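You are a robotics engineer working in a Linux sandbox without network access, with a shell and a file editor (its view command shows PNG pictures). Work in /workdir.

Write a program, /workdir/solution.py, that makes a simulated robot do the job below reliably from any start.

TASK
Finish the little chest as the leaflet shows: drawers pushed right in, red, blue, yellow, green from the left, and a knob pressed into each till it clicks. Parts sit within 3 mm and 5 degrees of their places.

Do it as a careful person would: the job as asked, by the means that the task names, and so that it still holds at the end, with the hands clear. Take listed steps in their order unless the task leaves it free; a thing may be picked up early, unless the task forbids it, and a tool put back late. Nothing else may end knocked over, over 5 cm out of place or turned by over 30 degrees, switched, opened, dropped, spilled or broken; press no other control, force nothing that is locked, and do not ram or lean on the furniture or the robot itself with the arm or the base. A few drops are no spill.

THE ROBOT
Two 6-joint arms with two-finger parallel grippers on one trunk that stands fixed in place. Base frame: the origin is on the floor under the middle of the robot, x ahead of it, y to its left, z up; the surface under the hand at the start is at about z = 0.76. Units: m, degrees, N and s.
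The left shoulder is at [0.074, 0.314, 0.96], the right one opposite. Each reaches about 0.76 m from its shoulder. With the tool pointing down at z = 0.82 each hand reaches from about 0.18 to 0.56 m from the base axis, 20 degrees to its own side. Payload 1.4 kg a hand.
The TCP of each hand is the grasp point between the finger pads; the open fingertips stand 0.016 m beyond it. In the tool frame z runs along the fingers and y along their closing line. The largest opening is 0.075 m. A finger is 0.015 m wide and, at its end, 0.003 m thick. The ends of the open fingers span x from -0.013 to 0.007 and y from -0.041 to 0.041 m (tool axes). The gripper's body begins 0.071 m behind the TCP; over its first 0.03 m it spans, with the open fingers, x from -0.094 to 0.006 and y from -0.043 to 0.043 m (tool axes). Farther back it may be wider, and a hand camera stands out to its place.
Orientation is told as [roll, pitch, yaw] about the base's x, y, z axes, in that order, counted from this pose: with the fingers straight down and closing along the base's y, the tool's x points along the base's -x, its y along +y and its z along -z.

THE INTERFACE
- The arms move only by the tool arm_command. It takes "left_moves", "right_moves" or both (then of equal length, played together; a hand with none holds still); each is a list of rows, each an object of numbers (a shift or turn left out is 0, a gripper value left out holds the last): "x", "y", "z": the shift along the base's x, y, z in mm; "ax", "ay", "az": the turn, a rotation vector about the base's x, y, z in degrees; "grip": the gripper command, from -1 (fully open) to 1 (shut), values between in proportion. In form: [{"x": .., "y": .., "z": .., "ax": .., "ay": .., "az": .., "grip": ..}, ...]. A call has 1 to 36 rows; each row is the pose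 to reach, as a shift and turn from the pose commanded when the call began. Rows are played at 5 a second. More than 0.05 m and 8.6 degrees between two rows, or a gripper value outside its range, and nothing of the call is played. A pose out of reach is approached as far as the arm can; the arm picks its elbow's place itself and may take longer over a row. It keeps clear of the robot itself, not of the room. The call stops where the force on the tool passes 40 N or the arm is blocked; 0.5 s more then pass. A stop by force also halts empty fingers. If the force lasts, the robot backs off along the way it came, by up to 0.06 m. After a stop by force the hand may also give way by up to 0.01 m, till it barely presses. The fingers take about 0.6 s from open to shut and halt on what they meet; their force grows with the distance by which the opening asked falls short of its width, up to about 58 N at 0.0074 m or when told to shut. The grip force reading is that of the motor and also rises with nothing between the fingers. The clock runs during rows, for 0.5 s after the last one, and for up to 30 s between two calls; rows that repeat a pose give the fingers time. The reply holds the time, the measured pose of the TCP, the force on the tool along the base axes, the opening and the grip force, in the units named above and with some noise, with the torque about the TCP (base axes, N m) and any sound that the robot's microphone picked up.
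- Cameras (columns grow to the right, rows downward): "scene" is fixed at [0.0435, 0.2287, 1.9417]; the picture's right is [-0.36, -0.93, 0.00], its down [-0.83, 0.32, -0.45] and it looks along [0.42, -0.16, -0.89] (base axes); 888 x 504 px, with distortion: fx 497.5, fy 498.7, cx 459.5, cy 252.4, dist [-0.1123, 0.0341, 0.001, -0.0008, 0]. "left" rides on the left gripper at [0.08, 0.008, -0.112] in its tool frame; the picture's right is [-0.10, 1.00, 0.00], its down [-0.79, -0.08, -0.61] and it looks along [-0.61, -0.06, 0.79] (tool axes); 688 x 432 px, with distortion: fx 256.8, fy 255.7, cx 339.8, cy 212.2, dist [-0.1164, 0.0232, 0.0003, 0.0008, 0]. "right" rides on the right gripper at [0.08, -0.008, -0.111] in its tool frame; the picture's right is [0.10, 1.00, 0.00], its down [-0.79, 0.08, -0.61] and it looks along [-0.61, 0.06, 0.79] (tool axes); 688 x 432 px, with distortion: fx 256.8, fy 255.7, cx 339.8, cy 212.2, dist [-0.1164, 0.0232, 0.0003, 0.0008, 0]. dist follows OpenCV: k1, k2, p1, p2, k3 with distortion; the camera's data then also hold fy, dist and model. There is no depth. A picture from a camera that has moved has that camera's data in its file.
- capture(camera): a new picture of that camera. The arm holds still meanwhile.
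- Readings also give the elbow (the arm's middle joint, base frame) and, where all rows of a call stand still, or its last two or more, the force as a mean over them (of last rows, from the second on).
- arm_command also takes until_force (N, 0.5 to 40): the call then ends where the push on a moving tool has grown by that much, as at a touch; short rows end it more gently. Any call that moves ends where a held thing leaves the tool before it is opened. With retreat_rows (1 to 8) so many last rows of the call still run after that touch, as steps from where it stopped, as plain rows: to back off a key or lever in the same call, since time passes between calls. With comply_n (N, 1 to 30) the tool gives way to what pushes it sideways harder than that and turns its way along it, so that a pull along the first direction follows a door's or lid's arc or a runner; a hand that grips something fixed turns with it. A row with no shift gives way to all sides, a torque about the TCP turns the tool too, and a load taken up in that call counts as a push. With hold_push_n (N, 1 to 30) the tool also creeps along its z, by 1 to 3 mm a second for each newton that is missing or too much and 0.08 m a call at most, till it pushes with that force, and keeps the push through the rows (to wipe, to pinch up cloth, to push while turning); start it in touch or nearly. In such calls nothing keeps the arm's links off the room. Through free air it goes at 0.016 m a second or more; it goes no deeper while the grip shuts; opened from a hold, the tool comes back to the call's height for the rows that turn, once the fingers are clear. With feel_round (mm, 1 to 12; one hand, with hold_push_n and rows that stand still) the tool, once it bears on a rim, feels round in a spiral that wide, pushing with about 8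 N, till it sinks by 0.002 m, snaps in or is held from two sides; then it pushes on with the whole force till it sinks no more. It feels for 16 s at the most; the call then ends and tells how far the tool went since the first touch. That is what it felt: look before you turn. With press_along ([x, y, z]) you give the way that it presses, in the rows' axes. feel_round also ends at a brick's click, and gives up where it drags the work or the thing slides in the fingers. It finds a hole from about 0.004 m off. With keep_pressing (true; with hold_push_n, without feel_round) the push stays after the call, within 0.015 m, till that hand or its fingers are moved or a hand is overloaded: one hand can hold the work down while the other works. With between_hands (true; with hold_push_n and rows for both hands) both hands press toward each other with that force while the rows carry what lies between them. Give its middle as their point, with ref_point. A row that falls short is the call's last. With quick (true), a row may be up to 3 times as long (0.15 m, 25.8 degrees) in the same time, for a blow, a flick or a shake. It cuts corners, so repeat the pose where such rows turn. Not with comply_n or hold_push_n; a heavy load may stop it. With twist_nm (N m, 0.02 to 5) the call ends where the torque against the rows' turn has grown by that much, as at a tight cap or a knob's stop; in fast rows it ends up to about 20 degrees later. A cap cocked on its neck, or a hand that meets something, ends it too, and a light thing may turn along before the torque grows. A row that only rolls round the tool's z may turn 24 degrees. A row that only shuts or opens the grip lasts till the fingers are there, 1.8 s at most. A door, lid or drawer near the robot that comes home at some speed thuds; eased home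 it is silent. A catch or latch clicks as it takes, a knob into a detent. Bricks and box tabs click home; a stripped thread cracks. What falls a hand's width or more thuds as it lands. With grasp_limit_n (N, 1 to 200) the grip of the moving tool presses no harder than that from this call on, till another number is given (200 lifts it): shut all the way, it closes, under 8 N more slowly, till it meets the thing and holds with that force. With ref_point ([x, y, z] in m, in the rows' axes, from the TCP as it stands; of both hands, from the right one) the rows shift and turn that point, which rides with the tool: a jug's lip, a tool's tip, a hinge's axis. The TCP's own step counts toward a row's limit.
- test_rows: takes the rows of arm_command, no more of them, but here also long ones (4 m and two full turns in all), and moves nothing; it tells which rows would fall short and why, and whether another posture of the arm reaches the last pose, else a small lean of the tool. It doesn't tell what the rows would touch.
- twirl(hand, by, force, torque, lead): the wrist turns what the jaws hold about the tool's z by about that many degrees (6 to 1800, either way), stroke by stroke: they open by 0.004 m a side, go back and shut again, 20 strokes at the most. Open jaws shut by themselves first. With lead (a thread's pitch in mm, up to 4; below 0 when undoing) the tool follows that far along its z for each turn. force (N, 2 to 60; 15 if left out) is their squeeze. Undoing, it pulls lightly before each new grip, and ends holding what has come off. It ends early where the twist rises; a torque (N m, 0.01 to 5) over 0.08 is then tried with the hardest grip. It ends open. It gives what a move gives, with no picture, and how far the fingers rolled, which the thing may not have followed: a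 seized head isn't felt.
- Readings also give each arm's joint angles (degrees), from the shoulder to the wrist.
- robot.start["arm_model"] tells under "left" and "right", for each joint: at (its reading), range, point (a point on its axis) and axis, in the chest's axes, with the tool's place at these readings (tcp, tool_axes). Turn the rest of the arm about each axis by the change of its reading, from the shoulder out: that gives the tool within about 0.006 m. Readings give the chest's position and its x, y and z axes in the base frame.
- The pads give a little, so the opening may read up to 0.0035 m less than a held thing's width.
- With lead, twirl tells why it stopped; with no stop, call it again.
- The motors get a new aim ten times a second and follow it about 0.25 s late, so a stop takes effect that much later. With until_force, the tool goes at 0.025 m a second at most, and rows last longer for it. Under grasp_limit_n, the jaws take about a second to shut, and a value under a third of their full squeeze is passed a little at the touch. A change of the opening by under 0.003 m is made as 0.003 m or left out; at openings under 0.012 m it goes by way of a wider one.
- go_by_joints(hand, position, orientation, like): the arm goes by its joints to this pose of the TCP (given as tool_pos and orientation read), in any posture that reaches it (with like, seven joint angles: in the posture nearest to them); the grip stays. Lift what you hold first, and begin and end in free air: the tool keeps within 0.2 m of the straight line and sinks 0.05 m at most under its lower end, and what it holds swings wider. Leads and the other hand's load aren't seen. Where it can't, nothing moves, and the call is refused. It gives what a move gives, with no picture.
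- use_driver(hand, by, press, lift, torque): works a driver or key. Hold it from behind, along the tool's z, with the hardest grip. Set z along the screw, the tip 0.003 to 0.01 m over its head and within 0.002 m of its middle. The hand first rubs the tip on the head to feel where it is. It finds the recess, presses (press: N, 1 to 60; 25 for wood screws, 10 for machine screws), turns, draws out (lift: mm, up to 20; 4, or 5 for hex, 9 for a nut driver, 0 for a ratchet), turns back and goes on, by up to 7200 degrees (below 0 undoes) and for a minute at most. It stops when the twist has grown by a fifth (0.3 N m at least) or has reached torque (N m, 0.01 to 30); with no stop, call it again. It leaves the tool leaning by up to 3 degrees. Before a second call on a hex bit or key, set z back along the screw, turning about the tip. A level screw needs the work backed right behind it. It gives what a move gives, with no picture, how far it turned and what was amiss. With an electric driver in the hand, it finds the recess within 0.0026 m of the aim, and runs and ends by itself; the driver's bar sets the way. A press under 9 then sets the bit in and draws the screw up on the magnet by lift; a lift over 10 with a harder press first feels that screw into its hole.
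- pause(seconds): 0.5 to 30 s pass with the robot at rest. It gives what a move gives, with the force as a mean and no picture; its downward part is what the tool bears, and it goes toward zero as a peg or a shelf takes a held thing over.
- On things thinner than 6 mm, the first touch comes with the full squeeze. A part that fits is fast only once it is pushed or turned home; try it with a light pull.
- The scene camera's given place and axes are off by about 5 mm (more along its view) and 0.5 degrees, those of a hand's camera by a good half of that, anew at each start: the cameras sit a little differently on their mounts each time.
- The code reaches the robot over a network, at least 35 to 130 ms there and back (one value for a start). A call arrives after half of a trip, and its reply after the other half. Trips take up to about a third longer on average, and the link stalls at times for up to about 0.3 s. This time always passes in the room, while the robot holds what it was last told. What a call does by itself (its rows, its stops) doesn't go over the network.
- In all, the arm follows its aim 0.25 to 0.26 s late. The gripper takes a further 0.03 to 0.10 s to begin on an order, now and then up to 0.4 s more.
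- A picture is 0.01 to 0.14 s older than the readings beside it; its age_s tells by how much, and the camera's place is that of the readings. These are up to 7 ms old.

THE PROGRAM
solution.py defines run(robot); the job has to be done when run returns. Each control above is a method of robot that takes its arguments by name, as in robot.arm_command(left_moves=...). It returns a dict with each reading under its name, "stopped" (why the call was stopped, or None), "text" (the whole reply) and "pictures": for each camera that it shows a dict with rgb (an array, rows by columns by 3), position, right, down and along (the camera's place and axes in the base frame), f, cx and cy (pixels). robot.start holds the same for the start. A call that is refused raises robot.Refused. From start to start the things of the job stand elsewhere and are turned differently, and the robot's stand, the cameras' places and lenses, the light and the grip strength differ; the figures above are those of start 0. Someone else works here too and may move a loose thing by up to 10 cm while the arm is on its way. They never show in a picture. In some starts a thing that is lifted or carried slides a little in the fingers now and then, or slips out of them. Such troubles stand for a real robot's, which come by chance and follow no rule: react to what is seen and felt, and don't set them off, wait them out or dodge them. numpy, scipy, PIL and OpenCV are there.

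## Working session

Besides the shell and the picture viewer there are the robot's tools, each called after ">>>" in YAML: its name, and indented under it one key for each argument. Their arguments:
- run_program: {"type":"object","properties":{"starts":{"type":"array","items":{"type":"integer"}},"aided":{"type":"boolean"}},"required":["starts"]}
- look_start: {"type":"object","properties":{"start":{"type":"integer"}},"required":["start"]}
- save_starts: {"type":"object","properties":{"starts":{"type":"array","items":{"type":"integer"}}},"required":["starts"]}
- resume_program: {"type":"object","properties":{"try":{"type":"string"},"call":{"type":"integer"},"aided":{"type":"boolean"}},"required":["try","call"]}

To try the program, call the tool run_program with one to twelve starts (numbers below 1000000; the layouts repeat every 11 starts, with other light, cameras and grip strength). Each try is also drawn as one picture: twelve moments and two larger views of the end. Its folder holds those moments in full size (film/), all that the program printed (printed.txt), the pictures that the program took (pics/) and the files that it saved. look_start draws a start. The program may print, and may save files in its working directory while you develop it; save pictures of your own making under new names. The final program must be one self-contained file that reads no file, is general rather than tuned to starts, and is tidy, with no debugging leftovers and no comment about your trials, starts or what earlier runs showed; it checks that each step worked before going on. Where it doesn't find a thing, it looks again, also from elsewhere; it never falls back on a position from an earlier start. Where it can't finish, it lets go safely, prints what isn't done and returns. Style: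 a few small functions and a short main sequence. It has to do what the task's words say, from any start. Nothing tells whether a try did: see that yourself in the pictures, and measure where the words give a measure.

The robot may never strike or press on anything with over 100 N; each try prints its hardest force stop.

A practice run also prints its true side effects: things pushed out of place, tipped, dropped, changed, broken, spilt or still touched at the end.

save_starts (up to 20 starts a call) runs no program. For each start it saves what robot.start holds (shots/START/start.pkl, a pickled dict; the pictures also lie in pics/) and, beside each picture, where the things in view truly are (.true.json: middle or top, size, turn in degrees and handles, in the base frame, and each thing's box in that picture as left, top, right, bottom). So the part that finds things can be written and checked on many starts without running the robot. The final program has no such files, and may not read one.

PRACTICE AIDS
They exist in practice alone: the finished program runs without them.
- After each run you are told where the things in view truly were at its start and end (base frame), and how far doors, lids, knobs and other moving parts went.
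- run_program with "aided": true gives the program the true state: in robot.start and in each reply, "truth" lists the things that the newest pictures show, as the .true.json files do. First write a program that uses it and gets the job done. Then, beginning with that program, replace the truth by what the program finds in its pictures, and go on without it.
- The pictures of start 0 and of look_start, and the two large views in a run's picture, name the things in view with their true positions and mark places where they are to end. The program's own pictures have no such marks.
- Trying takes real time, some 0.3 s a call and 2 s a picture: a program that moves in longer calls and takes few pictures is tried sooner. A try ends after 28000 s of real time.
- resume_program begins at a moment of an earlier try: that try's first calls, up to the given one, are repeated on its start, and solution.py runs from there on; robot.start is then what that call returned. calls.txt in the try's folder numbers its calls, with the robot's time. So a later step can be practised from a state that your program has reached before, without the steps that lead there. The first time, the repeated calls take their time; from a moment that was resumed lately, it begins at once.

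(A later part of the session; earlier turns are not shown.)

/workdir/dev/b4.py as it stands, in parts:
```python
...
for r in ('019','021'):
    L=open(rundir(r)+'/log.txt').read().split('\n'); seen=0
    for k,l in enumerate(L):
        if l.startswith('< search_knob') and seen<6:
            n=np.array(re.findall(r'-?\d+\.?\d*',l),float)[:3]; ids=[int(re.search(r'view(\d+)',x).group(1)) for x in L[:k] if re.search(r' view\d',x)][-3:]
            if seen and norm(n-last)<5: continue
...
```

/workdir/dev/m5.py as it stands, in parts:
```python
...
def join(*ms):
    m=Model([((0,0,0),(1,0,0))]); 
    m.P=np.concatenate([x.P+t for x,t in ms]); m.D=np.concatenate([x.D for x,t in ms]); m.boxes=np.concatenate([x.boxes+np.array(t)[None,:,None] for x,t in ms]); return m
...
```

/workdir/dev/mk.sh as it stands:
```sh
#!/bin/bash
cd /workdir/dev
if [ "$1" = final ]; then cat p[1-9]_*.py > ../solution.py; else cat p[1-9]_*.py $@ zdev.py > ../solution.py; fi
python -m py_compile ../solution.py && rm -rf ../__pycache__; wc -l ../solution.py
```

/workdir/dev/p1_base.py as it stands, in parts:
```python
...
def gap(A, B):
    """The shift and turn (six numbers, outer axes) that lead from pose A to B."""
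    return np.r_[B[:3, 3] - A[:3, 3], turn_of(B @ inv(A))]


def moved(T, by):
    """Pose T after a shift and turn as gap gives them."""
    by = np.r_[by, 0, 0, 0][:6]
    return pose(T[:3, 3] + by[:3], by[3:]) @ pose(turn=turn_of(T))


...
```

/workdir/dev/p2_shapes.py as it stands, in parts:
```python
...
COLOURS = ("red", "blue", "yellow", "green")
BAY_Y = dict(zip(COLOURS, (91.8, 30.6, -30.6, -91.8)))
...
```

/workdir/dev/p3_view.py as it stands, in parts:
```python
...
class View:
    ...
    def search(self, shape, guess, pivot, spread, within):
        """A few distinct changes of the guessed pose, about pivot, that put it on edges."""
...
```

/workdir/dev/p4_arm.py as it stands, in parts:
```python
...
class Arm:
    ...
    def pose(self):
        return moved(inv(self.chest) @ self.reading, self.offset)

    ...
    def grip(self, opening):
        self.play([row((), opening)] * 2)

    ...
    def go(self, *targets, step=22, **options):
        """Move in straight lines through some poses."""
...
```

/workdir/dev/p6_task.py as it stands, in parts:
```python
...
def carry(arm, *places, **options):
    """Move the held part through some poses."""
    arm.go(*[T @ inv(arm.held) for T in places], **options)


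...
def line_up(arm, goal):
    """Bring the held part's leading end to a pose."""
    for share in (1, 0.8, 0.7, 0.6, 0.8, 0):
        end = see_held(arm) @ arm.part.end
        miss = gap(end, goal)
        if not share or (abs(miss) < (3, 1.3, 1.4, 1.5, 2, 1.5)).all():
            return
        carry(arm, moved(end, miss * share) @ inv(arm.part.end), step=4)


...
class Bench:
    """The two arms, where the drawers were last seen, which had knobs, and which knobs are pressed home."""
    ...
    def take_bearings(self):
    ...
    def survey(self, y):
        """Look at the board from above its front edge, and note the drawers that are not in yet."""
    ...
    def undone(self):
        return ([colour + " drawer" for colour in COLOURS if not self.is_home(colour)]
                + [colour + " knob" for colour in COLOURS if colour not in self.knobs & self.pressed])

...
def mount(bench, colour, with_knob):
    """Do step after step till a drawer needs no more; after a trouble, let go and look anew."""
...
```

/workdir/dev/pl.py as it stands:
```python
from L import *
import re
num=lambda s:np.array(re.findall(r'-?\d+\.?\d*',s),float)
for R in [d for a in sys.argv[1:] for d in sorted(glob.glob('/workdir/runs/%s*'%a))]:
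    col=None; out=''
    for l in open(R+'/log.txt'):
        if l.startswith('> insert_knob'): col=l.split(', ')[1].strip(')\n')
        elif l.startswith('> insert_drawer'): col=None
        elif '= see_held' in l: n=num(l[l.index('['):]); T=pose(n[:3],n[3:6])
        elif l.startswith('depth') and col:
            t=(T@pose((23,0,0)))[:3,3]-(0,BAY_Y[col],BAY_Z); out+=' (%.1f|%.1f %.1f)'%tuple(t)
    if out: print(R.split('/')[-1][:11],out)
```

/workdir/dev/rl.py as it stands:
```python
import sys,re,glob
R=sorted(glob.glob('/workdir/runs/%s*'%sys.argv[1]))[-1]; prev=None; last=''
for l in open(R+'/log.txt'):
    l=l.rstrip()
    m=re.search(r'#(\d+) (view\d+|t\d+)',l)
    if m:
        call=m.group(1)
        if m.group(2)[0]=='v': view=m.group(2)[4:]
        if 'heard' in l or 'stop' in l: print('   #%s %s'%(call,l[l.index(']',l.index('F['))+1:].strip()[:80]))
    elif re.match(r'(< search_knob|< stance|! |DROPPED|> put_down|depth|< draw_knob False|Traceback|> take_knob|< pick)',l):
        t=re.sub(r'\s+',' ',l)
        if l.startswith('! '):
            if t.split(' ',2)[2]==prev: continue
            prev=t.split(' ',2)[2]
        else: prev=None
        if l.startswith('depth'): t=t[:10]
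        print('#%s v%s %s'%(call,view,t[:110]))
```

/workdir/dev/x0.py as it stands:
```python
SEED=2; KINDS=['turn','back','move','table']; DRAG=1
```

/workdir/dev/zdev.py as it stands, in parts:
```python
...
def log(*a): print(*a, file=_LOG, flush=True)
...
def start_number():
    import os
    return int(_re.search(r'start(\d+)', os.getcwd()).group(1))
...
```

```bash
cd /workdir/dev; python rl.py 027 | cut -c1-100; python pl.py 027
```

```text
#7 v6 > take_knob (left, [ 51.3 210.0 31.6 | 0.0 0.0 0.0])
#21 v10 DROPPED red turn
#22 v10 ! see_held the load has slipped out of the fingers
#28 v12 < draw_knob False
#34 v15 < search_knob [ -56.3 204.8 10.0 |-17.7 17.0 90.9]
#34 v15 < stance_for [ -56.3 204.8 10.0 |-32.1 30.9 88.1]
#40 v16 > take_knob (left, [ -57.4 206.8 10.8 |-32.1 30.9 88.1])
#46 v18 > put_down (left, [ -45.0 200.0 10.0 | 0.0 40.0 -0.0])
#56 v21 < search_knob [ -45.0 200.3 10.0 | 0.6 22.0 -3.2]
#56 v21 < stance_for [ -45.0 200.3 10.0 | 0.6 22.0 -3.2]
#59 v22 > take_knob (left, [ -44.0 199.5 11.3 | 0.6 22.0 -3.2])
#69 v26 depth 11.5
   #74 heard: snap
#81 v28 > take_knob (left, [ -15.0 91.8 39.3 | 0.0 0.0 0.0])
#106 v38 > take_knob (left, [ 51.3 275.0 31.6 | 0.0 0.0 0.0])
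#116 v42 > put_down (left, [ -45.0 200.0 10.0 | 19.2 16.1 -98.6])
#123 v43 > take_knob (left, [ -45.0 200.0 11.5 |-15.3 18.3 78.9])
#127 v44 > put_down (left, [ -50.0 100.0 12.0 | 0.0 22.0 0.0])
#132 v44 DROPPED blue back
#133 v44 ! see_held the load has slipped out of the fingers
#139 v46 < draw_knob False
#145 v49 < search_knob [ -57.8 103.5 10.0 | 32.2 3.2 -165.7]
#145 v49 < stance_for [ -57.8 103.5 10.0 | -2.2 21.9 11.3]
#148 v50 > take_knob (left, [ -57.1 103.9 11.9 | -2.2 21.9 11.3])
#156 v53 > put_down (left, [ -45.0 200.0 10.0 | 21.1 14.8 -108.5])
#166 v56 < search_knob [ -45.9 210.4 10.0 | -0.0 -0.0 -60.2]
#166 v56 < stance_for [ -45.9 210.4 10.0 | -0.0 -0.0 -60.2]
#169 v57 > take_knob (left, [ -45.8 207.5 11.7 | -0.0 -0.0 -60.2])
#174 v59 ! take_knob the fingers missed their aim
#180 v61 < draw_knob False
#188 v65 < search_knob [ -39.7 192.8 10.0 |-19.6 15.8 101.0]
#188 v65 < stance_for [ -39.7 192.8 10.0 | 14.9 18.5 -76.6]
#191 v66 > take_knob (left, [ -40.9 195.3 10.3 | 14.9 18.5 -76.6])
#205 v72 > put_down (left, [ -45.0 200.0 10.0 | 21.1 14.8 -108.5])
#217 v76 < search_knob [ -44.1 199.1 10.0 |-12.3 19.6 63.3]
#217 v76 < stance_for [ -44.1 199.1 10.0 |-12.3 19.6 63.3]
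#220 v77 > take_knob (left, [ -44.6 200.3 11.4 |-12.3 19.6 63.3])
#230 v81 depth 3.32
#237 v85 depth 2.95
#252 v93 depth 2.11
#263 v99 depth 8.53
   #265 heard: snap
#272 v101 > take_knob (left, [ -15.0 30.6 39.3 | 0.0 0.0 0.0])
#294 v109 > take_knob (right, [ 51.3 -275.0 31.6 | 0.0 0.0 0.0])
#303 v111 DROPPED yellow move
#304 v111 ! see_held the load has slipped out of the fingers
#310 v113 < draw_knob False
#316 v116 < search_knob [ -52.7 -131.6 10.0 | -0.0 0.0 2.2]
#316 v116 < stance_for [ -52.7 -131.6 10.0 | -0.0 0.0 2.2]
#319 v117 > take_knob (right, [ -51.6 -131.0 11.7 | -0.0 0.0 2.2])
#329 v121 depth 10.8
   #333 heard: snap
#340 v123 > take_knob (right, [ -15.0 -30.6 39.3 | 0.0 0.0 0.0])
#359 v130 > take_knob (right, [ 51.3 -210.0 31.6 | 0.0 0.0 0.0])
#368 v132 DROPPED green table
#369 v132 ! see_held the load has slipped out of the fingers
#375 v134 < draw_knob False
#381 v137 < search_knob [-113.6 -119.6 -30.0 | 0.1 22.0 -0.3]
#381 v137 < stance_for [-113.6 -119.6 -30.0 | 0.1 22.0 -0.3]
#384 v138 > take_knob (right, [-112.3 -119.6 -28.8 | 0.1 22.0 -0.3])
#402 v146 depth 11.3
   #406 heard: snap
#413 v148 > take_knob (right, [ -15.0 -91.8 39.3 | 0.0 0.0 0.0])
027_start6  (11.5|0.0 -0.6) (3.3|0.3 -2.8) (3.0|-1.7 1.0) (2.1|-4.3 4.7) (8.5|-1.5 -1.4) (10.8|0.3 -0.6) (11.4|0.8 -0.9)
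```

```bash
cd /workdir/dev; ./mk.sh; (setsid nohup sh -c 'while true; do free -m | awk "/Mem/{print \$3}"; sleep 10; done' > /tmp/mem.log 2>&1 &); df -h /workdir | tail -1; du -sh /workdir/runs
```

```text
1213 ../solution.py
/dev/vda        252G  4.9G   77G   6% /
3.2G	/workdir/runs
```

>>> run_program:
  starts: [20,21,22,23,24,25,26,27]

```text
start 20: the program ran to its end; ended at 482 s after 243 calls; force stops 0; side effects: none; picture: runs/028_start20/film.png
truly, at the start (base frame, m): red drawer middle [0.418, -0.22, 0.821], turned -90.0 degrees; blue drawer middle [0.418, -0.305, 0.821], turned -90.0 degrees; yellow drawer middle [0.418, 0.18, 0.821], turned -90.0 degrees; green drawer middle [0.418, 0.265, 0.821], turned -90.0 degrees; drawer knob middle [0.518, 0.255, 0.832], turned -90.0 degrees; drawer knob middle [0.518, 0.19, 0.832], turned -90.0 degrees; drawer knob middle [0.518, -0.23, 0.832], turned -90.0 degrees; drawer knob middle [0.518, -0.295, 0.832], turned -90.0 degrees; mixing cup middle [0.582, 0.358, 0.795], turned -90.0 degrees; paint cup middle [0.57, 0.45, 0.79], turned -90.0 degrees; drying box door middle [0.651, -0.226, 0.887], turned to 0.0 degrees (shut 0.0, open 110.0); drying box knob middle [0.644, -0.404, 0.84], turned to -35.0 degrees (shut -35.0, open 35.0); chest work board middle [0.455, -0.02, 0.805], turned -90.0 degrees; small chest middle [0.495, -0.02, 0.834], turned -90.0 degrees; bead bowl middle [0.7, 0.34, 0.783], turned -90.0 degrees; glue bowl middle [0.57, 0.565, 0.78], turned -90.0 degrees
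truly, at the end (base frame, m): red drawer middle [0.493, 0.071, 0.839], turned -90.0 degrees; blue drawer middle [0.493, 0.01, 0.839], turned -90.0 degrees; yellow drawer middle [0.493, -0.051, 0.839], turned -90.0 degrees; green drawer middle [0.493, -0.112, 0.839], turned -90.0 degrees; drawer knob middle [0.453, 0.01, 0.839], turned -90.0 degrees; drawer knob middle [0.453, 0.071, 0.839], turned -90.0 degrees; drawer knob middle [0.453, -0.112, 0.839], turned -90.0 degrees; drawer knob middle [0.453, -0.051, 0.839], turned -90.0 degrees; drying box plug middle [0.57, -0.598, 0.92], turned -180.0 degrees; paint cup middle [0.57, 0.45, 0.79], turned -90.0 degrees; mixing cup middle [0.582, 0.358, 0.795], turned -90.0 degrees; glue bowl middle [0.57, 0.565, 0.78], turned -90.0 degrees; drying box cord middle [0.622, -0.54, 0.791]; drying box knob middle [0.644, -0.404, 0.84], turned to -35.0 degrees (shut -35.0, open 35.0); 34 mm flat brush middle [0.328, 0.752, 0.774], turned -155.0 degrees; bead jar lid middle [0.72, 0.46, 0.847], turned -90.0 degrees
truly, parts that move: drying box door turns from 0 (shut) to 110 (open) degrees: 0 at the start, 0 to 0 on the way, 0 at the end; drying box knob turns from -35 (shut) to 35 (open) degrees: -35 at the start, -35 to -35 on the way, -35 at the end
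Trouble: the blue drawer is not where it was
The chest is finished.

start 21: the program ran to its end; ended at 448 s after 224 calls; force stops 0; side effects: none; picture: runs/028_start21/film.png
truly, at the start (base frame, m): red drawer middle [0.418, -0.22, 0.821], turned -90.0 degrees; blue drawer middle [0.418, -0.305, 0.821], turned -90.0 degrees; yellow drawer middle [0.418, 0.18, 0.821], turned -90.0 degrees; green drawer middle [0.418, 0.265, 0.821], turned -90.0 degrees; drawer knob middle [0.518, 0.255, 0.832], turned -90.0 degrees; drawer knob middle [0.518, 0.19, 0.832], turned -90.0 degrees; drawer knob middle [0.518, -0.23, 0.832], turned -90.0 degrees; drawer knob middle [0.518, -0.295, 0.832], turned -90.0 degrees; mixing cup middle [0.582, 0.358, 0.795], turned -90.0 degrees; paint cup middle [0.57, 0.45, 0.79], turned -90.0 degrees; drying box door middle [0.651, -0.226, 0.887], turned to 0.0 degrees (shut 0.0, open 110.0); drying box knob middle [0.644, -0.404, 0.84], turned to -35.0 degrees (shut -35.0, open 35.0); chest work board middle [0.455, -0.02, 0.805], turned -90.0 degrees; small chest middle [0.495, -0.02, 0.834], turned -90.0 degrees; bead bowl middle [0.7, 0.34, 0.783], turned -90.0 degrees; drying box plug middle [0.57, -0.598, 0.92], turned -180.0 degrees
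truly, at the end (base frame, m): red drawer middle [0.493, 0.072, 0.839], turned -90.0 degrees; blue drawer middle [0.493, 0.01, 0.839], turned -90.0 degrees; yellow drawer middle [0.493, -0.051, 0.839], turned -90.0 degrees; green drawer middle [0.493, -0.112, 0.839], turned -90.0 degrees; drawer knob middle [0.453, 0.01, 0.839], turned -90.0 degrees; drawer knob middle [0.453, 0.072, 0.839], turned -90.0 degrees; drawer knob middle [0.453, -0.112, 0.839], turned -90.0 degrees; drawer knob middle [0.453, -0.051, 0.839], turned -90.0 degrees; drying box plug middle [0.57, -0.598, 0.92], turned -180.0 degrees; paint cup middle [0.57, 0.45, 0.79], turned -90.0 degrees; mixing cup middle [0.582, 0.358, 0.795], turned -90.0 degrees; glue bowl middle [0.57, 0.565, 0.78], turned -90.0 degrees; drying box knob middle [0.644, -0.404, 0.84], turned to -35.0 degrees (shut -35.0, open 35.0); drying box cord middle [0.622, -0.54, 0.791]; 34 mm flat brush middle [0.328, 0.752, 0.774], turned -155.0 degrees; bead jar lid middle [0.72, 0.46, 0.847], turned -90.0 degrees
truly, parts that move: drying box door turns from 0 (shut) to 110 (open) degrees: 0 at the start, 0 to 0 on the way, 0 at the end; drying box knob turns from -35 (shut) to 35 (open) degrees: -35 at the start, -35 to -35 on the way, -35 at the end
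The chest is finished.

start 22: the program ran to its end; ended at 416 s after 198 calls; force stops 0; side effects: none; picture: runs/028_start22/film.png
truly, at the start (base frame, m): red drawer middle [0.418, -0.12, 0.821], turned -90.0 degrees; blue drawer middle [0.418, -0.205, 0.821], turned -90.0 degrees; yellow drawer middle [0.418, 0.28, 0.821], turned -90.0 degrees; green drawer middle [0.418, 0.365, 0.821], turned -90.0 degrees; drawer knob middle [0.518, 0.355, 0.832], turned -90.0 degrees; drawer knob middle [0.518, 0.29, 0.832], turned -90.0 degrees; drawer knob middle [0.518, -0.13, 0.832], turned -90.0 degrees; drawer knob middle [0.518, -0.195, 0.832], turned -90.0 degrees; drying box knob middle [0.644, -0.304, 0.84], turned to -35.0 degrees (shut -35.0, open 35.0); drying box plug middle [0.57, -0.498, 0.92], turned -180.0 degrees; drying box cord middle [0.622, -0.44, 0.791]; paint cup middle [0.57, 0.55, 0.79], turned -90.0 degrees; drying box door middle [0.651, -0.126, 0.887], turned to 0.0 degrees (shut 0.0, open 110.0); 34 mm flat brush middle [0.328, 0.852, 0.774], turned -155.0 degrees; glue bowl middle [0.57, 0.665, 0.78], turned -90.0 degrees; mixing cup middle [0.582, 0.458, 0.795], turned -90.0 degrees
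truly, at the end (base frame, m): red drawer middle [0.493, 0.172, 0.839], turned -90.0 degrees; blue drawer middle [0.493, 0.111, 0.839], turned -90.0 degrees; yellow drawer middle [0.493, 0.05, 0.839], turned -90.0 degrees; green drawer middle [0.493, -0.012, 0.839], turned -90.0 degrees; drawer knob middle [0.453, 0.111, 0.839], turned -90.0 degrees; drawer knob middle [0.453, 0.172, 0.839], turned -90.0 degrees; drawer knob middle [0.453, -0.012, 0.839], turned -90.0 degrees; drawer knob middle [0.453, 0.05, 0.839], turned -90.0 degrees; drying box plug middle [0.57, -0.498, 0.92], turned -180.0 degrees; paint cup middle [0.57, 0.55, 0.79], turned -90.0 degrees; mixing cup middle [0.582, 0.458, 0.795], turned -90.0 degrees; glue bowl middle [0.57, 0.665, 0.78], turned -90.0 degrees; drying box knob middle [0.644, -0.304, 0.84], turned to -35.0 degrees (shut -35.0, open 35.0); drying box cord middle [0.622, -0.44, 0.791]; bead jar lid middle [0.72, 0.56, 0.847], turned -90.0 degrees; 34 mm flat brush middle [0.328, 0.852, 0.774], turned -155.0 degrees
truly, parts that move: drying box knob turns from -35 (shut) to 35 (open) degrees: -35 at the start, -35 to -35 on the way, -35 at the end; drying box door turns from 0 (shut) to 110 (open) degrees: 0 at the start, 0 to 0 on the way, 0 at the end
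The chest is finished.

start 23: the program ran to its end; ended at 441 s after 214 calls; force stops 0; side effects: none; picture: runs/028_start23/film.png
truly, at the start (base frame, m): red drawer middle [0.468, -0.22, 0.821], turned -90.0 degrees; blue drawer middle [0.468, -0.305, 0.821], turned -90.0 degrees; yellow drawer middle [0.468, 0.18, 0.821], turned -90.0 degrees; green drawer middle [0.468, 0.265, 0.821], turned -90.0 degrees; drawer knob middle [0.568, 0.255, 0.832], turned -90.0 degrees; drawer knob middle [0.568, 0.19, 0.832], turned -90.0 degrees; drawer knob middle [0.568, -0.23, 0.832], turned -90.0 degrees; drawer knob middle [0.568, -0.295, 0.832], turned -90.0 degrees; mixing cup middle [0.632, 0.358, 0.795], turned -90.0 degrees; paint cup middle [0.62, 0.45, 0.79], turned -90.0 degrees; drying box door middle [0.701, -0.226, 0.887], turned to 0.0 degrees (shut 0.0, open 110.0); drying box knob middle [0.694, -0.404, 0.84], turned to -35.0 degrees (shut -35.0, open 35.0); chest work board middle [0.505, -0.02, 0.805], turned -90.0 degrees; small chest middle [0.545, -0.02, 0.834], turned -90.0 degrees; drying box plug middle [0.62, -0.598, 0.92], turned -180.0 degrees; glue bowl middle [0.62, 0.565, 0.78], turned -90.0 degrees
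truly, at the end (base frame, m): red drawer middle [0.543, 0.071, 0.839], turned -90.0 degrees; blue drawer middle [0.543, 0.01, 0.839], turned -90.0 degrees; yellow drawer middle [0.543, -0.05, 0.839], turned -90.0 degrees; green drawer middle [0.543, -0.111, 0.839], turned -90.0 degrees; drawer knob middle [0.503, 0.01, 0.839], turned -90.0 degrees; drawer knob middle [0.503, 0.071, 0.839], turned -90.0 degrees; drawer knob middle [0.503, -0.111, 0.839], turned -90.0 degrees; drawer knob middle [0.503, -0.05, 0.839], turned -90.0 degrees; drying box plug middle [0.62, -0.598, 0.92], turned -180.0 degrees; paint cup middle [0.62, 0.45, 0.79], turned -90.0 degrees; mixing cup middle [0.632, 0.358, 0.795], turned -90.0 degrees; drying box knob middle [0.694, -0.404, 0.84], turned to -35.0 degrees (shut -35.0, open 35.0); drying box cord middle [0.672, -0.54, 0.791]; glue bowl middle [0.62, 0.565, 0.78], turned -90.0 degrees; drying box door middle [0.701, -0.226, 0.887], turned to 0.0 degrees (shut 0.0, open 110.0); bead jar lid middle [0.77, 0.46, 0.847], turned -90.0 degrees
truly, parts that move: drying box door turns from 0 (shut) to 110 (open) degrees: 0 at the start, 0 to 0 on the way, 0 at the end; drying box knob turns from -35 (shut) to 35 (open) degrees: -35 at the start, -35 to -35 on the way, -35 at the end
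The chest is finished.

start 24: the program ran to its end; ended at 459 s after 236 calls; force stops 0; side effects: none; picture: runs/028_start24/film.png
truly, at the start (base frame, m): red drawer middle [0.418, -0.12, 0.821], turned -90.0 degrees; blue drawer middle [0.418, -0.205, 0.821], turned -90.0 degrees; yellow drawer middle [0.418, 0.28, 0.821], turned -90.0 degrees; green drawer middle [0.418, 0.365, 0.821], turned -90.0 degrees; drawer knob middle [0.518, 0.355, 0.832], turned -90.0 degrees; drawer knob middle [0.518, 0.29, 0.832], turned -90.0 degrees; drawer knob middle [0.518, -0.13, 0.832], turned -90.0 degrees; drawer knob middle [0.518, -0.195, 0.832], turned -90.0 degrees; drying box knob middle [0.644, -0.304, 0.84], turned to -35.0 degrees (shut -35.0, open 35.0); drying box plug middle [0.57, -0.498, 0.92], turned -180.0 degrees; drying box cord middle [0.622, -0.44, 0.791]; drying box door middle [0.651, -0.126, 0.887], turned to 0.0 degrees (shut 0.0, open 110.0); paint cup middle [0.57, 0.55, 0.79], turned -90.0 degrees; 34 mm flat brush middle [0.328, 0.852, 0.774], turned -155.0 degrees; glue bowl middle [0.57, 0.665, 0.78], turned -90.0 degrees; mixing cup middle [0.582, 0.458, 0.795], turned -90.0 degrees
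truly, at the end (base frame, m): red drawer middle [0.493, 0.172, 0.839], turned -90.0 degrees; blue drawer middle [0.493, 0.111, 0.839], turned -90.0 degrees; yellow drawer middle [0.493, 0.051, 0.839], turned -90.0 degrees; green drawer middle [0.493, -0.011, 0.839], turned -90.0 degrees; drawer knob middle [0.453, 0.111, 0.839], turned -90.0 degrees; drawer knob middle [0.453, 0.172, 0.839], turned -90.0 degrees; drawer knob middle [0.454, -0.011, 0.839], turned -90.0 degrees; drawer knob middle [0.454, 0.05, 0.839], turned -90.0 degrees; drying box plug middle [0.57, -0.498, 0.92], turned -180.0 degrees; paint cup middle [0.57, 0.55, 0.79], turned -90.0 degrees; mixing cup middle [0.582, 0.458, 0.795], turned -90.0 degrees; glue bowl middle [0.57, 0.665, 0.78], turned -90.0 degrees; drying box knob middle [0.644, -0.304, 0.84], turned to -35.0 degrees (shut -35.0, open 35.0); drying box cord middle [0.622, -0.44, 0.791]; bead jar lid middle [0.72, 0.56, 0.847], turned -90.0 degrees; drying box door middle [0.651, -0.126, 0.887], turned to 0.0 degrees (shut 0.0, open 110.0)
truly, parts that move: drying box knob turns from -35 (shut) to 35 (open) degrees: -35 at the start, -35 to -35 on the way, -35 at the end; drying box door turns from 0 (shut) to 110 (open) degrees: 0 at the start, 0 to 0 on the way, 0 at the end
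The chest is finished.

start 25: the program ran to its end; ended at 464 s after 224 calls; force stops 0; side effects: none; picture: runs/028_start25/film.png
truly, at the start (base frame, m): red drawer middle [0.418, -0.27, 0.821], turned -90.0 degrees; blue drawer middle [0.418, -0.355, 0.821], turned -90.0 degrees; yellow drawer middle [0.418, 0.13, 0.821], turned -90.0 degrees; green drawer middle [0.418, 0.215, 0.821], turned -90.0 degrees; drawer knob middle [0.518, 0.205, 0.832], turned -90.0 degrees; drawer knob middle [0.518, 0.14, 0.832], turned -90.0 degrees; drawer knob middle [0.518, -0.28, 0.832], turned -90.0 degrees; drawer knob middle [0.518, -0.345, 0.832], turned -90.0 degrees; mixing cup middle [0.582, 0.308, 0.795], turned -90.0 degrees; paint cup middle [0.57, 0.4, 0.79], turned -90.0 degrees; drying box door middle [0.651, -0.276, 0.887], turned to 0.0 degrees (shut 0.0, open 110.0); chest work board middle [0.455, -0.07, 0.805], turned -90.0 degrees; small chest middle [0.495, -0.07, 0.834], turned -90.0 degrees; drying box knob middle [0.644, -0.454, 0.84], turned to -35.0 degrees (shut -35.0, open 35.0); glue bowl middle [0.57, 0.515, 0.78], turned -90.0 degrees; bead bowl middle [0.7, 0.29, 0.783], turned -90.0 degrees
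truly, at the end (base frame, m): red drawer middle [0.493, 0.021, 0.839], turned -90.0 degrees; blue drawer middle [0.493, -0.04, 0.839], turned -90.0 degrees; yellow drawer middle [0.493, -0.101, 0.839], turned -90.0 degrees; green drawer middle [0.493, -0.162, 0.839], turned -90.0 degrees; drawer knob middle [0.453, -0.04, 0.839], turned -90.0 degrees; drawer knob middle [0.453, 0.021, 0.839], turned -90.0 degrees; drawer knob middle [0.453, -0.162, 0.839], turned -90.0 degrees; drawer knob middle [0.453, -0.101, 0.839], turned -90.0 degrees; drying box plug middle [0.57, -0.648, 0.92], turned -180.0 degrees; paint cup middle [0.57, 0.4, 0.79], turned -90.0 degrees; mixing cup middle [0.582, 0.308, 0.795], turned -90.0 degrees; drying box knob middle [0.644, -0.454, 0.84], turned to -35.0 degrees (shut -35.0, open 35.0); glue bowl middle [0.57, 0.515, 0.78], turned -90.0 degrees; drying box cord middle [0.622, -0.59, 0.791]; bead jar lid middle [0.72, 0.41, 0.847], turned -90.0 degrees; drying box door middle [0.651, -0.276, 0.887], turned to 0.0 degrees (shut 0.0, open 110.0)
truly, parts that move: drying box door turns from 0 (shut) to 110 (open) degrees: 0 at the start, 0 to 0 on the way, 0 at the end; drying box knob turns from -35 (shut) to 35 (open) degrees: -35 at the start, -35 to -35 on the way, -35 at the end
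The chest is finished.

start 26: the program ran to its end; ended at 423 s after 217 calls; force stops 0; side effects: none; picture: runs/028_start26/film.png
truly, at the start (base frame, m): red drawer middle [0.418, -0.32, 0.821], turned -90.0 degrees; blue drawer middle [0.418, -0.405, 0.821], turned -90.0 degrees; yellow drawer middle [0.418, 0.08, 0.821], turned -90.0 degrees; green drawer middle [0.418, 0.165, 0.821], turned -90.0 degrees; drawer knob middle [0.518, 0.155, 0.832], turned -90.0 degrees; drawer knob middle [0.518, 0.09, 0.832], turned -90.0 degrees; drawer knob middle [0.518, -0.33, 0.832], turned -90.0 degrees; drawer knob middle [0.518, -0.395, 0.832], turned -90.0 degrees; paint cup middle [0.57, 0.35, 0.79], turned -90.0 degrees; chest work board middle [0.455, -0.12, 0.805], turned -90.0 degrees; small chest middle [0.495, -0.12, 0.834], turned -90.0 degrees; mixing cup middle [0.582, 0.258, 0.795], turned -90.0 degrees; drying box door middle [0.651, -0.326, 0.887], turned to 0.0 degrees (shut 0.0, open 110.0); glue bowl middle [0.57, 0.465, 0.78], turned -90.0 degrees; drying box knob middle [0.644, -0.504, 0.84], turned to -35.0 degrees (shut -35.0, open 35.0); bead bowl middle [0.7, 0.24, 0.783], turned -90.0 degrees
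truly, at the end (base frame, m): red drawer middle [0.493, -0.029, 0.839], turned -90.0 degrees; blue drawer middle [0.493, -0.09, 0.839], turned -90.0 degrees; yellow drawer middle [0.493, -0.151, 0.839], turned -90.0 degrees; green drawer middle [0.493, -0.212, 0.839], turned -90.0 degrees; drawer knob middle [0.453, -0.09, 0.839], turned -90.0 degrees; drawer knob middle [0.453, -0.029, 0.839], turned -90.0 degrees; drawer knob middle [0.453, -0.212, 0.839], turned -90.0 degrees; drawer knob middle [0.453, -0.151, 0.839], turned -90.0 degrees; drying box plug middle [0.57, -0.698, 0.92], turned -180.0 degrees; paint cup middle [0.57, 0.35, 0.79], turned -90.0 degrees; mixing cup middle [0.582, 0.258, 0.795], turned -90.0 degrees; glue bowl middle [0.57, 0.465, 0.78], turned -90.0 degrees; drying box knob middle [0.644, -0.504, 0.84], turned to -35.0 degrees (shut -35.0, open 35.0); drying box cord middle [0.622, -0.64, 0.791]; 34 mm flat brush middle [0.328, 0.652, 0.774], turned -155.0 degrees; bead jar lid middle [0.72, 0.36, 0.847], turned -90.0 degrees
truly, parts that move: drying box door turns from 0 (shut) to 110 (open) degrees: 0 at the start, 0 to 0 on the way, 0 at the end; drying box knob turns from -35 (shut) to 35 (open) degrees: -35 at the start, -35 to -35 on the way, -35 at the end
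The chest is finished.

start 27: the program ran to its end; ended at 466 s after 262 calls; force stops 0; side effects: none; picture: runs/028_start27/film.png
truly, at the start (base frame, m): red drawer middle [0.468, -0.32, 0.821], turned -90.0 degrees; blue drawer middle [0.468, -0.405, 0.821], turned -90.0 degrees; yellow drawer middle [0.468, 0.08, 0.821], turned -90.0 degrees; green drawer middle [0.468, 0.165, 0.821], turned -90.0 degrees; drawer knob middle [0.568, 0.155, 0.832], turned -90.0 degrees; drawer knob middle [0.568, 0.09, 0.832], turned -90.0 degrees; drawer knob middle [0.568, -0.33, 0.832], turned -90.0 degrees; drawer knob middle [0.568, -0.395, 0.832], turned -90.0 degrees; paint cup middle [0.62, 0.35, 0.79], turned -90.0 degrees; mixing cup middle [0.632, 0.258, 0.795], turned -90.0 degrees; glue bowl middle [0.62, 0.465, 0.78], turned -90.0 degrees; drying box plug middle [0.62, -0.698, 0.92], turned -180.0 degrees; 34 mm flat brush middle [0.378, 0.652, 0.774], turned -155.0 degrees; bead bowl middle [0.75, 0.24, 0.783], turned -90.0 degrees; bead jar lid middle [0.77, 0.36, 0.847], turned -90.0 degrees; bead jar middle [0.77, 0.36, 0.805], turned -90.0 degrees
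truly, at the end (base frame, m): red drawer middle [0.543, -0.029, 0.839], turned -90.0 degrees; blue drawer middle [0.543, -0.09, 0.839], turned -90.0 degrees; yellow drawer middle [0.543, -0.15, 0.839], turned -90.0 degrees; green drawer middle [0.543, -0.212, 0.839], turned -90.0 degrees; drawer knob middle [0.503, -0.09, 0.839], turned -90.0 degrees; drawer knob middle [0.503, -0.029, 0.839], turned -90.0 degrees; drawer knob middle [0.503, -0.212, 0.839], turned -90.0 degrees; drawer knob middle [0.503, -0.15, 0.839], turned -90.0 degrees; drying box plug middle [0.62, -0.698, 0.92], turned -180.0 degrees; paint cup middle [0.62, 0.35, 0.79], turned -90.0 degrees; mixing cup middle [0.632, 0.258, 0.795], turned -90.0 degrees; glue bowl middle [0.62, 0.465, 0.78], turned -90.0 degrees; drying box knob middle [0.694, -0.504, 0.84], turned to -35.0 degrees (shut -35.0, open 35.0); drying box cord middle [0.672, -0.64, 0.791]; bead jar lid middle [0.77, 0.36, 0.847], turned -90.0 degrees; 34 mm flat brush middle [0.378, 0.652, 0.774], turned -155.0 degrees
truly, parts that move: drying box knob turns from -35 (shut) to 35 (open) degrees: -35 at the start, -35 to -35 on the way, -35 at the end; drying box door turns from 0 (shut) to 110 (open) degrees: 0 at the start, 0 to 0 on the way, 0 at the end
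The chest is finished.
```

```bash
cd /workdir/dev; sort -n /tmp/mem.log | tail -1; python kl.py 028 | sed 's/\[n\([0-9]\) [^>]*>/[n\1 /g' | tr -d '\n' | sed 's/== /\n/g; s/ v[0-9]*://g; s/ [dk] [lr] / /g; s/(\(-[0-9]*\)[^)]*)/(\1)/g' ; echo; python pl.py 028
```

```text
bash: line 153: setsid: command not found

028_start20 red [n6 0.2] [n4 12.7] !#50 v20 the blue drawer is not where it was blu [n6 9.9] yel [n5 15.8] gre [n4 15.0] red [n2 7.2] snap1(-8) blu [n2 7.8] snap4(-10) yel [n3 8.6] snap3(-13) gre [n3 8.0] snap2(-10)  t 482 calls 243
028_start21 red [n2 15.8] blu [n3 15.0] yel [n2 15.5] gre [n3 17.8] red [n2 8.4] snap3(-11) blu [n2 8.4] snap4(-10) yel [n2 0.9] [n2 7.0] snap3(-12) gre [n3 7.2] snap1(-14)  t 448 calls 224
028_start22 red [n4 14.8] blu [n2 16.1] yel [n2 14.0] gre [n2 14.5] red [n3 6.6] snap1(-10) blu [n2 8.8] snap2(-11) yel [n2 7.4] snap5(-12) gre [n2 6.4] snap2(-12)  t 416 calls 198
028_start23 red [n2 14.7] blu [n3 15.4] yel [n3 14.7] gre [n3 15.6] red [n3 7.9] snap3(-12) blu [n2 7.5] snap4(-12) yel [n2 9.3] snap4(-10) gre [n2 7.6] snap3(-12)  t 441 calls 214
028_start24 red [n2 15.3] blu [n3 12.8] yel [n4 15.1] gre [n4 6.6] [n4 15.1] red [n3 1.6] [n5 8.6] snap3(-13) blu [n2 8.2] snap3(-14) yel [n2 6.5] snap2(-8) gre [n2 8.4] snap5(-13)  t 459 calls 236
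028_start25 red [n2 12.6] blu [n2 14.6] yel [n6 13.7] gre [n2 15.6] red [n2 7.5] snap2(-8) blu [n2 9.1] snap5(-10) yel [n3 8.2] snap4(-14) gre [n3 7.8] snap3(-13)  t 464 calls 224
028_start26 red [n2 14.1] blu [n3 12.1] yel [n2 14.5] gre [n2 13.4] red [n3 9.3] snap4(-9) blu [n6 8.3] snap5(-10) yel [n2 7.8] snap2(-13) gre [n2 7.4] snap1(-12)  t 423 calls 217
028_start27 red [n3 -0.4] [n5 15.6] blu [n3 12.6] yel [n2 12.3] gre [n2 12.7] red [n3 7.5] snap4(-11) blu [n6 9.8] snap6(-10) yel [n3 2.1] [n4 1.7] [n3 8.4] snap3(-9) gre [n2 8.1] snap3(-14)  t 466 calls 262
028_start20  (7.2|-0.8 0.5) (7.8|-0.6 -0.4) (8.6|-0.1 -1.0) (8.0|0.3 -0.8)
028_start21  (8.5|-0.5 -0.9) (8.4|-0.5 -0.9) (0.9|0.0 -6.5) (7.0|0.2 0.5) (7.2|-0.6 0.3)
028_start22  (6.7|-0.8 0.5) (8.8|-0.2 -0.3) (7.4|0.2 -0.9) (6.4|-0.1 0.2)
028_start23  (7.9|-0.8 -0.2) (7.5|-0.6 -0.2) (9.3|0.8 -0.2) (7.6|0.6 -0.1)
028_start24  (1.7|2.2 -8.2) (8.6|-0.9 -0.5) (8.2|-1.1 -0.5) (6.5|0.2 0.3) (8.4|0.4 -0.7)
028_start25  (7.5|-0.8 0.2) (9.2|-0.9 -1.0) (8.2|0.1 -0.7) (7.8|0.1 -0.2)
028_start26  (9.3|-0.8 -0.1) (8.3|-1.2 0.0) (7.8|-0.6 -0.5) (7.4|0.0 -0.0)
028_start27  (7.5|-0.7 0.5) (9.8|-1.0 -0.3) (2.1|-1.4 -6.5) (1.8|3.4 -5.8) (8.4|0.5 -0.4) (8.1|-0.1 -0.7)
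```

```bash
cd /workdir/dev; python - <<'E'
import glob,re
for R in sorted(glob.glob('/workdir/runs/028*')):
    seq=[]
    for l in open(R+'/log.txt'):
        if l.startswith('> insert_'): who=l[9:].split('(')[0][0]+' '+l.split('(')[1].strip(')\n')
        if l.startswith('line miss'): seq.append(re.findall(r'-?\d+\.?\d*',l))
        if l.startswith('depth'):
            if len(seq)>=5 or float(l.split()[1])<5:
                print(R[-2:],who,'->',l.split()[1][:4]); 
                print('    ',' | '.join(' '.join(s) for s in seq[1:]))
            seq=[]
E
python - <<'E'
from L import *
import re
num=lambda s:np.array(re.findall(r'-?\d+\.?\d*',s),float)
for R in sorted(glob.glob('/workdir/runs/028*')):
    out=''; h=None
    for l in open(R+'/log.txt'):
        m=re.search(r'view(\d+) . q\S+ (\[.*?\])',l)
        if m: v=m.group(1); n=num(m.group(2)); P=pose(n[:3]); P[:3,:3]=Rotation.from_euler('xyz',n[3:6],degrees=True).as_matrix()
        if l.startswith('> take_'): h=None; kind=l[7:11]
        elif '= see_held' in l:
            n=num(l[l.index('['):])[:6]; H=inv(P)@pose(n[:3],n[3:6])
            if h is not None:
                g=gap(h,H)
                if abs(g[:3]).max()>1.3 or abs(g[4])>2.5: out+=' %s v%s %s'%(kind,v,g.round(1)[[0,1,2,4]])
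            h=H
    print(R[-2:],out)
E
```

```text
20 d right, red -> 0.17
     -0.6 -0.4 1.4 -0.2 0.1 -0.4 | 0.3 1.5 0.2 -0.1 -0.2 0.3 | -2.6 -2.5 -3. -0.6 -0. 0.1 | -1.2 -1. -1.4 -0.2 0. 0.2 | 1.1 1.2 1.6 0.2 0.5 0.1
20 d right, blue -> 9.87
     -0.4 -0.8 2.6 0.2 -0.7 -0.3 | -0.9 0.1 2.3 0. -0.5 -0. | -1.7 1.5 1.8 0.2 -0.4 0.3 | -1. 1.5 -0.5 -0.2 0.2 0.3 | 1.4 0.9 1. -0.2 -0.9 -0.
20 d left, yellow -> 15.8
     0.4 -0.9 3.6 -0.2 -0.7 0.1 | -1.6 -1.1 2.6 -0.3 -0.1 0. | 1.2 -2.8 3.1 -0.5 -0.5 0.2 | -0.2 -0.8 1.3 -0.1 -0.2 0.2
21 k right, yellow -> 0.86
     -1.9 0.5 -0.1 -0.2 0.2 0.5
24 k left, red -> 1.63
     0.4 -0.5 1.7 -0.3 -0. 0.1 | 0.4 0.1 0.6 -0.3 -0.3 0.1
24 k left, red -> 8.59
     -1.3 2.2 -2. 0.2 0.3 0.1 | 3. -0.4 2.7 -0.3 -0.6 0.2 | -1.6 1.8 -2.2 -0. 0.2 0.2 | 0.1 1. -0.5 -0.1 0. 0.2
25 d left, yellow -> 13.6
     1.5 1.6 -0.9 -0.3 0.1 0.2 | 0.5 2.5 0.7 0.2 -0.2 0.1 | 1.1 -1.4 3.4 -0.4 0.3 -0. | 1.4 -0.2 2.1 -0.2 -0. 0.1 | 1. 0.5 1. -0.1 -0.3 0.
26 k left, blue -> 8.34
     0.8 -2.5 0.1 -0.4 -0.4 -0.2 | -1. 1.3 -2.1 0.1 0.5 0. | 1.2 -1.7 2. -0.4 0.1 0. | -0.4 1.4 -2. 0. 0.3 0.1 | 0.5 0. -0.4 -0.1 0.1 -0.
27 d right, red -> -0.3
     -1.2 -2.9 -0.8 -0.3 0.2 -0.3 | -0.5 -0.8 -0.4 -0.1 0.7 -0.
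27 d right, red -> 15.5
     -0.7 -0.5 -3.2 -0.1 -0.2 0.2 | -1.9 -0.6 -2.2 -0.3 0.4 0.1 | 1.7 2. 1.5 0.2 -0.1 0.1 | -0.8 -0.7 1.1 0. -0.6 -0.1
27 k left, blue -> 9.77
     -1. -0.9 1.8 -0.3 0.2 -0.1 | -0.1 -1.8 1.5 -0.5 -0.3 -0.3 | -1. 1.4 0.3 0.2 -0. -0. | -0.3 0.5 3. 0.2 -0. 0. | 0.1 -0.2 2.7 -0. -0.3 0.
27 k right, yellow -> 2.05
     0.6 -1.4 -0.1 -0.1 0. -0.2 | 1.3 1. 1. 0.1 -0.4 -0.
27 k right, yellow -> 1.74
     -0.6 -1.8 -1.8 -0.3 0.2 0. | -0.1 -1.3 -0.5 -0.1 0.2 -0.1 | -0.1 -1.3 -0.4 -0.1 0.2 -0.1
20  knob v56 [0.1 0.1 0.1 3.3]
21  knob v71 [-0.  -0.1  0.2  3.8]
22  knob v35 [0.1 0.1 0.3 2.9] knob v43 [-0.   0.  -0.3  2.6] knob v53 [-0.  -0.1  0.5  2.7] knob v60 [-0.  -0.   0.2  2.8]
23  knob v38 [-0.  -0.  -0.1  2.6] knob v49 [-0.   0.1  0.1  3.1]
24  knob v69 [-0.  -0.1  0.2  2.7]
25 
26  knob v60 [0.1 0.1 0.1 2.6] knob v68 [ 0.   0.  -0.4  3.2]
27  knob v47 [-0.1  0.2  0.2  2.8]
```

```bash
cd /workdir/dev; for r in 023 028_start20; do grep -h "> take_drawer\|< take_drawer" /workdir/runs/$r*/log.txt | grep -A1 blue | cut -c1-100; done; cat > x8.py <<'E'


def run(robot):
    n = start_number(); rng = np.random.default_rng(n)
    real, dropped = globals()['insert_drawer'], set()
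    def insert_drawer(arm, colour):
        if colour not in dropped:
            dropped.add(colour); kind = KINDS[(COLOURS.index(colour) + n) % len(KINDS)]; y = BAY_Y[colour]; s = arm.sign
            if kind == 'move': carry(arm, pose((-80, y + 90 * s, 39))); carry(arm, pose((-80, y - 20 * s, 39)), opening=70)
            elif kind == 'front': carry(arm, pose((-71, y, 41.5))); arm.grip(70)
            elif kind == 'high': carry(arm, pose((-80, y + 40 * s, 75))); arm.grip(70)
            elif kind == 'nose': carry(arm, pose((-80, y + 40 * s, 60), (0, 25, 0))); arm.grip(70)
            elif kind == 'turn': carry(arm, pose((-70, 170 * s, 45))); carry(arm, pose((-60, 170 * s, 35), (0, 0, -35 * s))); arm.grip(70)
            arm.go(moved(arm.pose, (-10, 0, 50))); arm.grip(0); log('DROPPED', colour, kind)
        return real(arm, colour)
    globals()['insert_drawer'] = insert_drawer
    bench = Bench(robot); bench.take_bearings(); bench.survey(170); bench.survey(-170)
    for colour in COLOURS: mount(bench, colour, False)
    print(bench.undone())
E
echo "KINDS=['move','front','high','nose','turn']" > x0.py; ./mk.sh x0.py x8.py
```

```text
> take_drawer (right, blue, [ -73.1 -285.8   21.3 | -0.1   0.2  -0.4])
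> take_drawer (right, blue, [ -55.2 -194.4   21.5 |  0.0  -0.1  -5.9])
< take_drawer [ -56.6 -195.4   22.5 | -0.2   1.5  -6.0]
> take_drawer (right, blue, [ -72.9 -286.4   21.1 | -0.1   0.2  -0.1])
> take_drawer (right, blue, [ -24.4 -307.8   21.1 |  0.0   0.0  41.8])
< take_drawer [ -27.2 -301.2   23.7 |  0.2   0.0  41.9]
1233 ../solution.py
```

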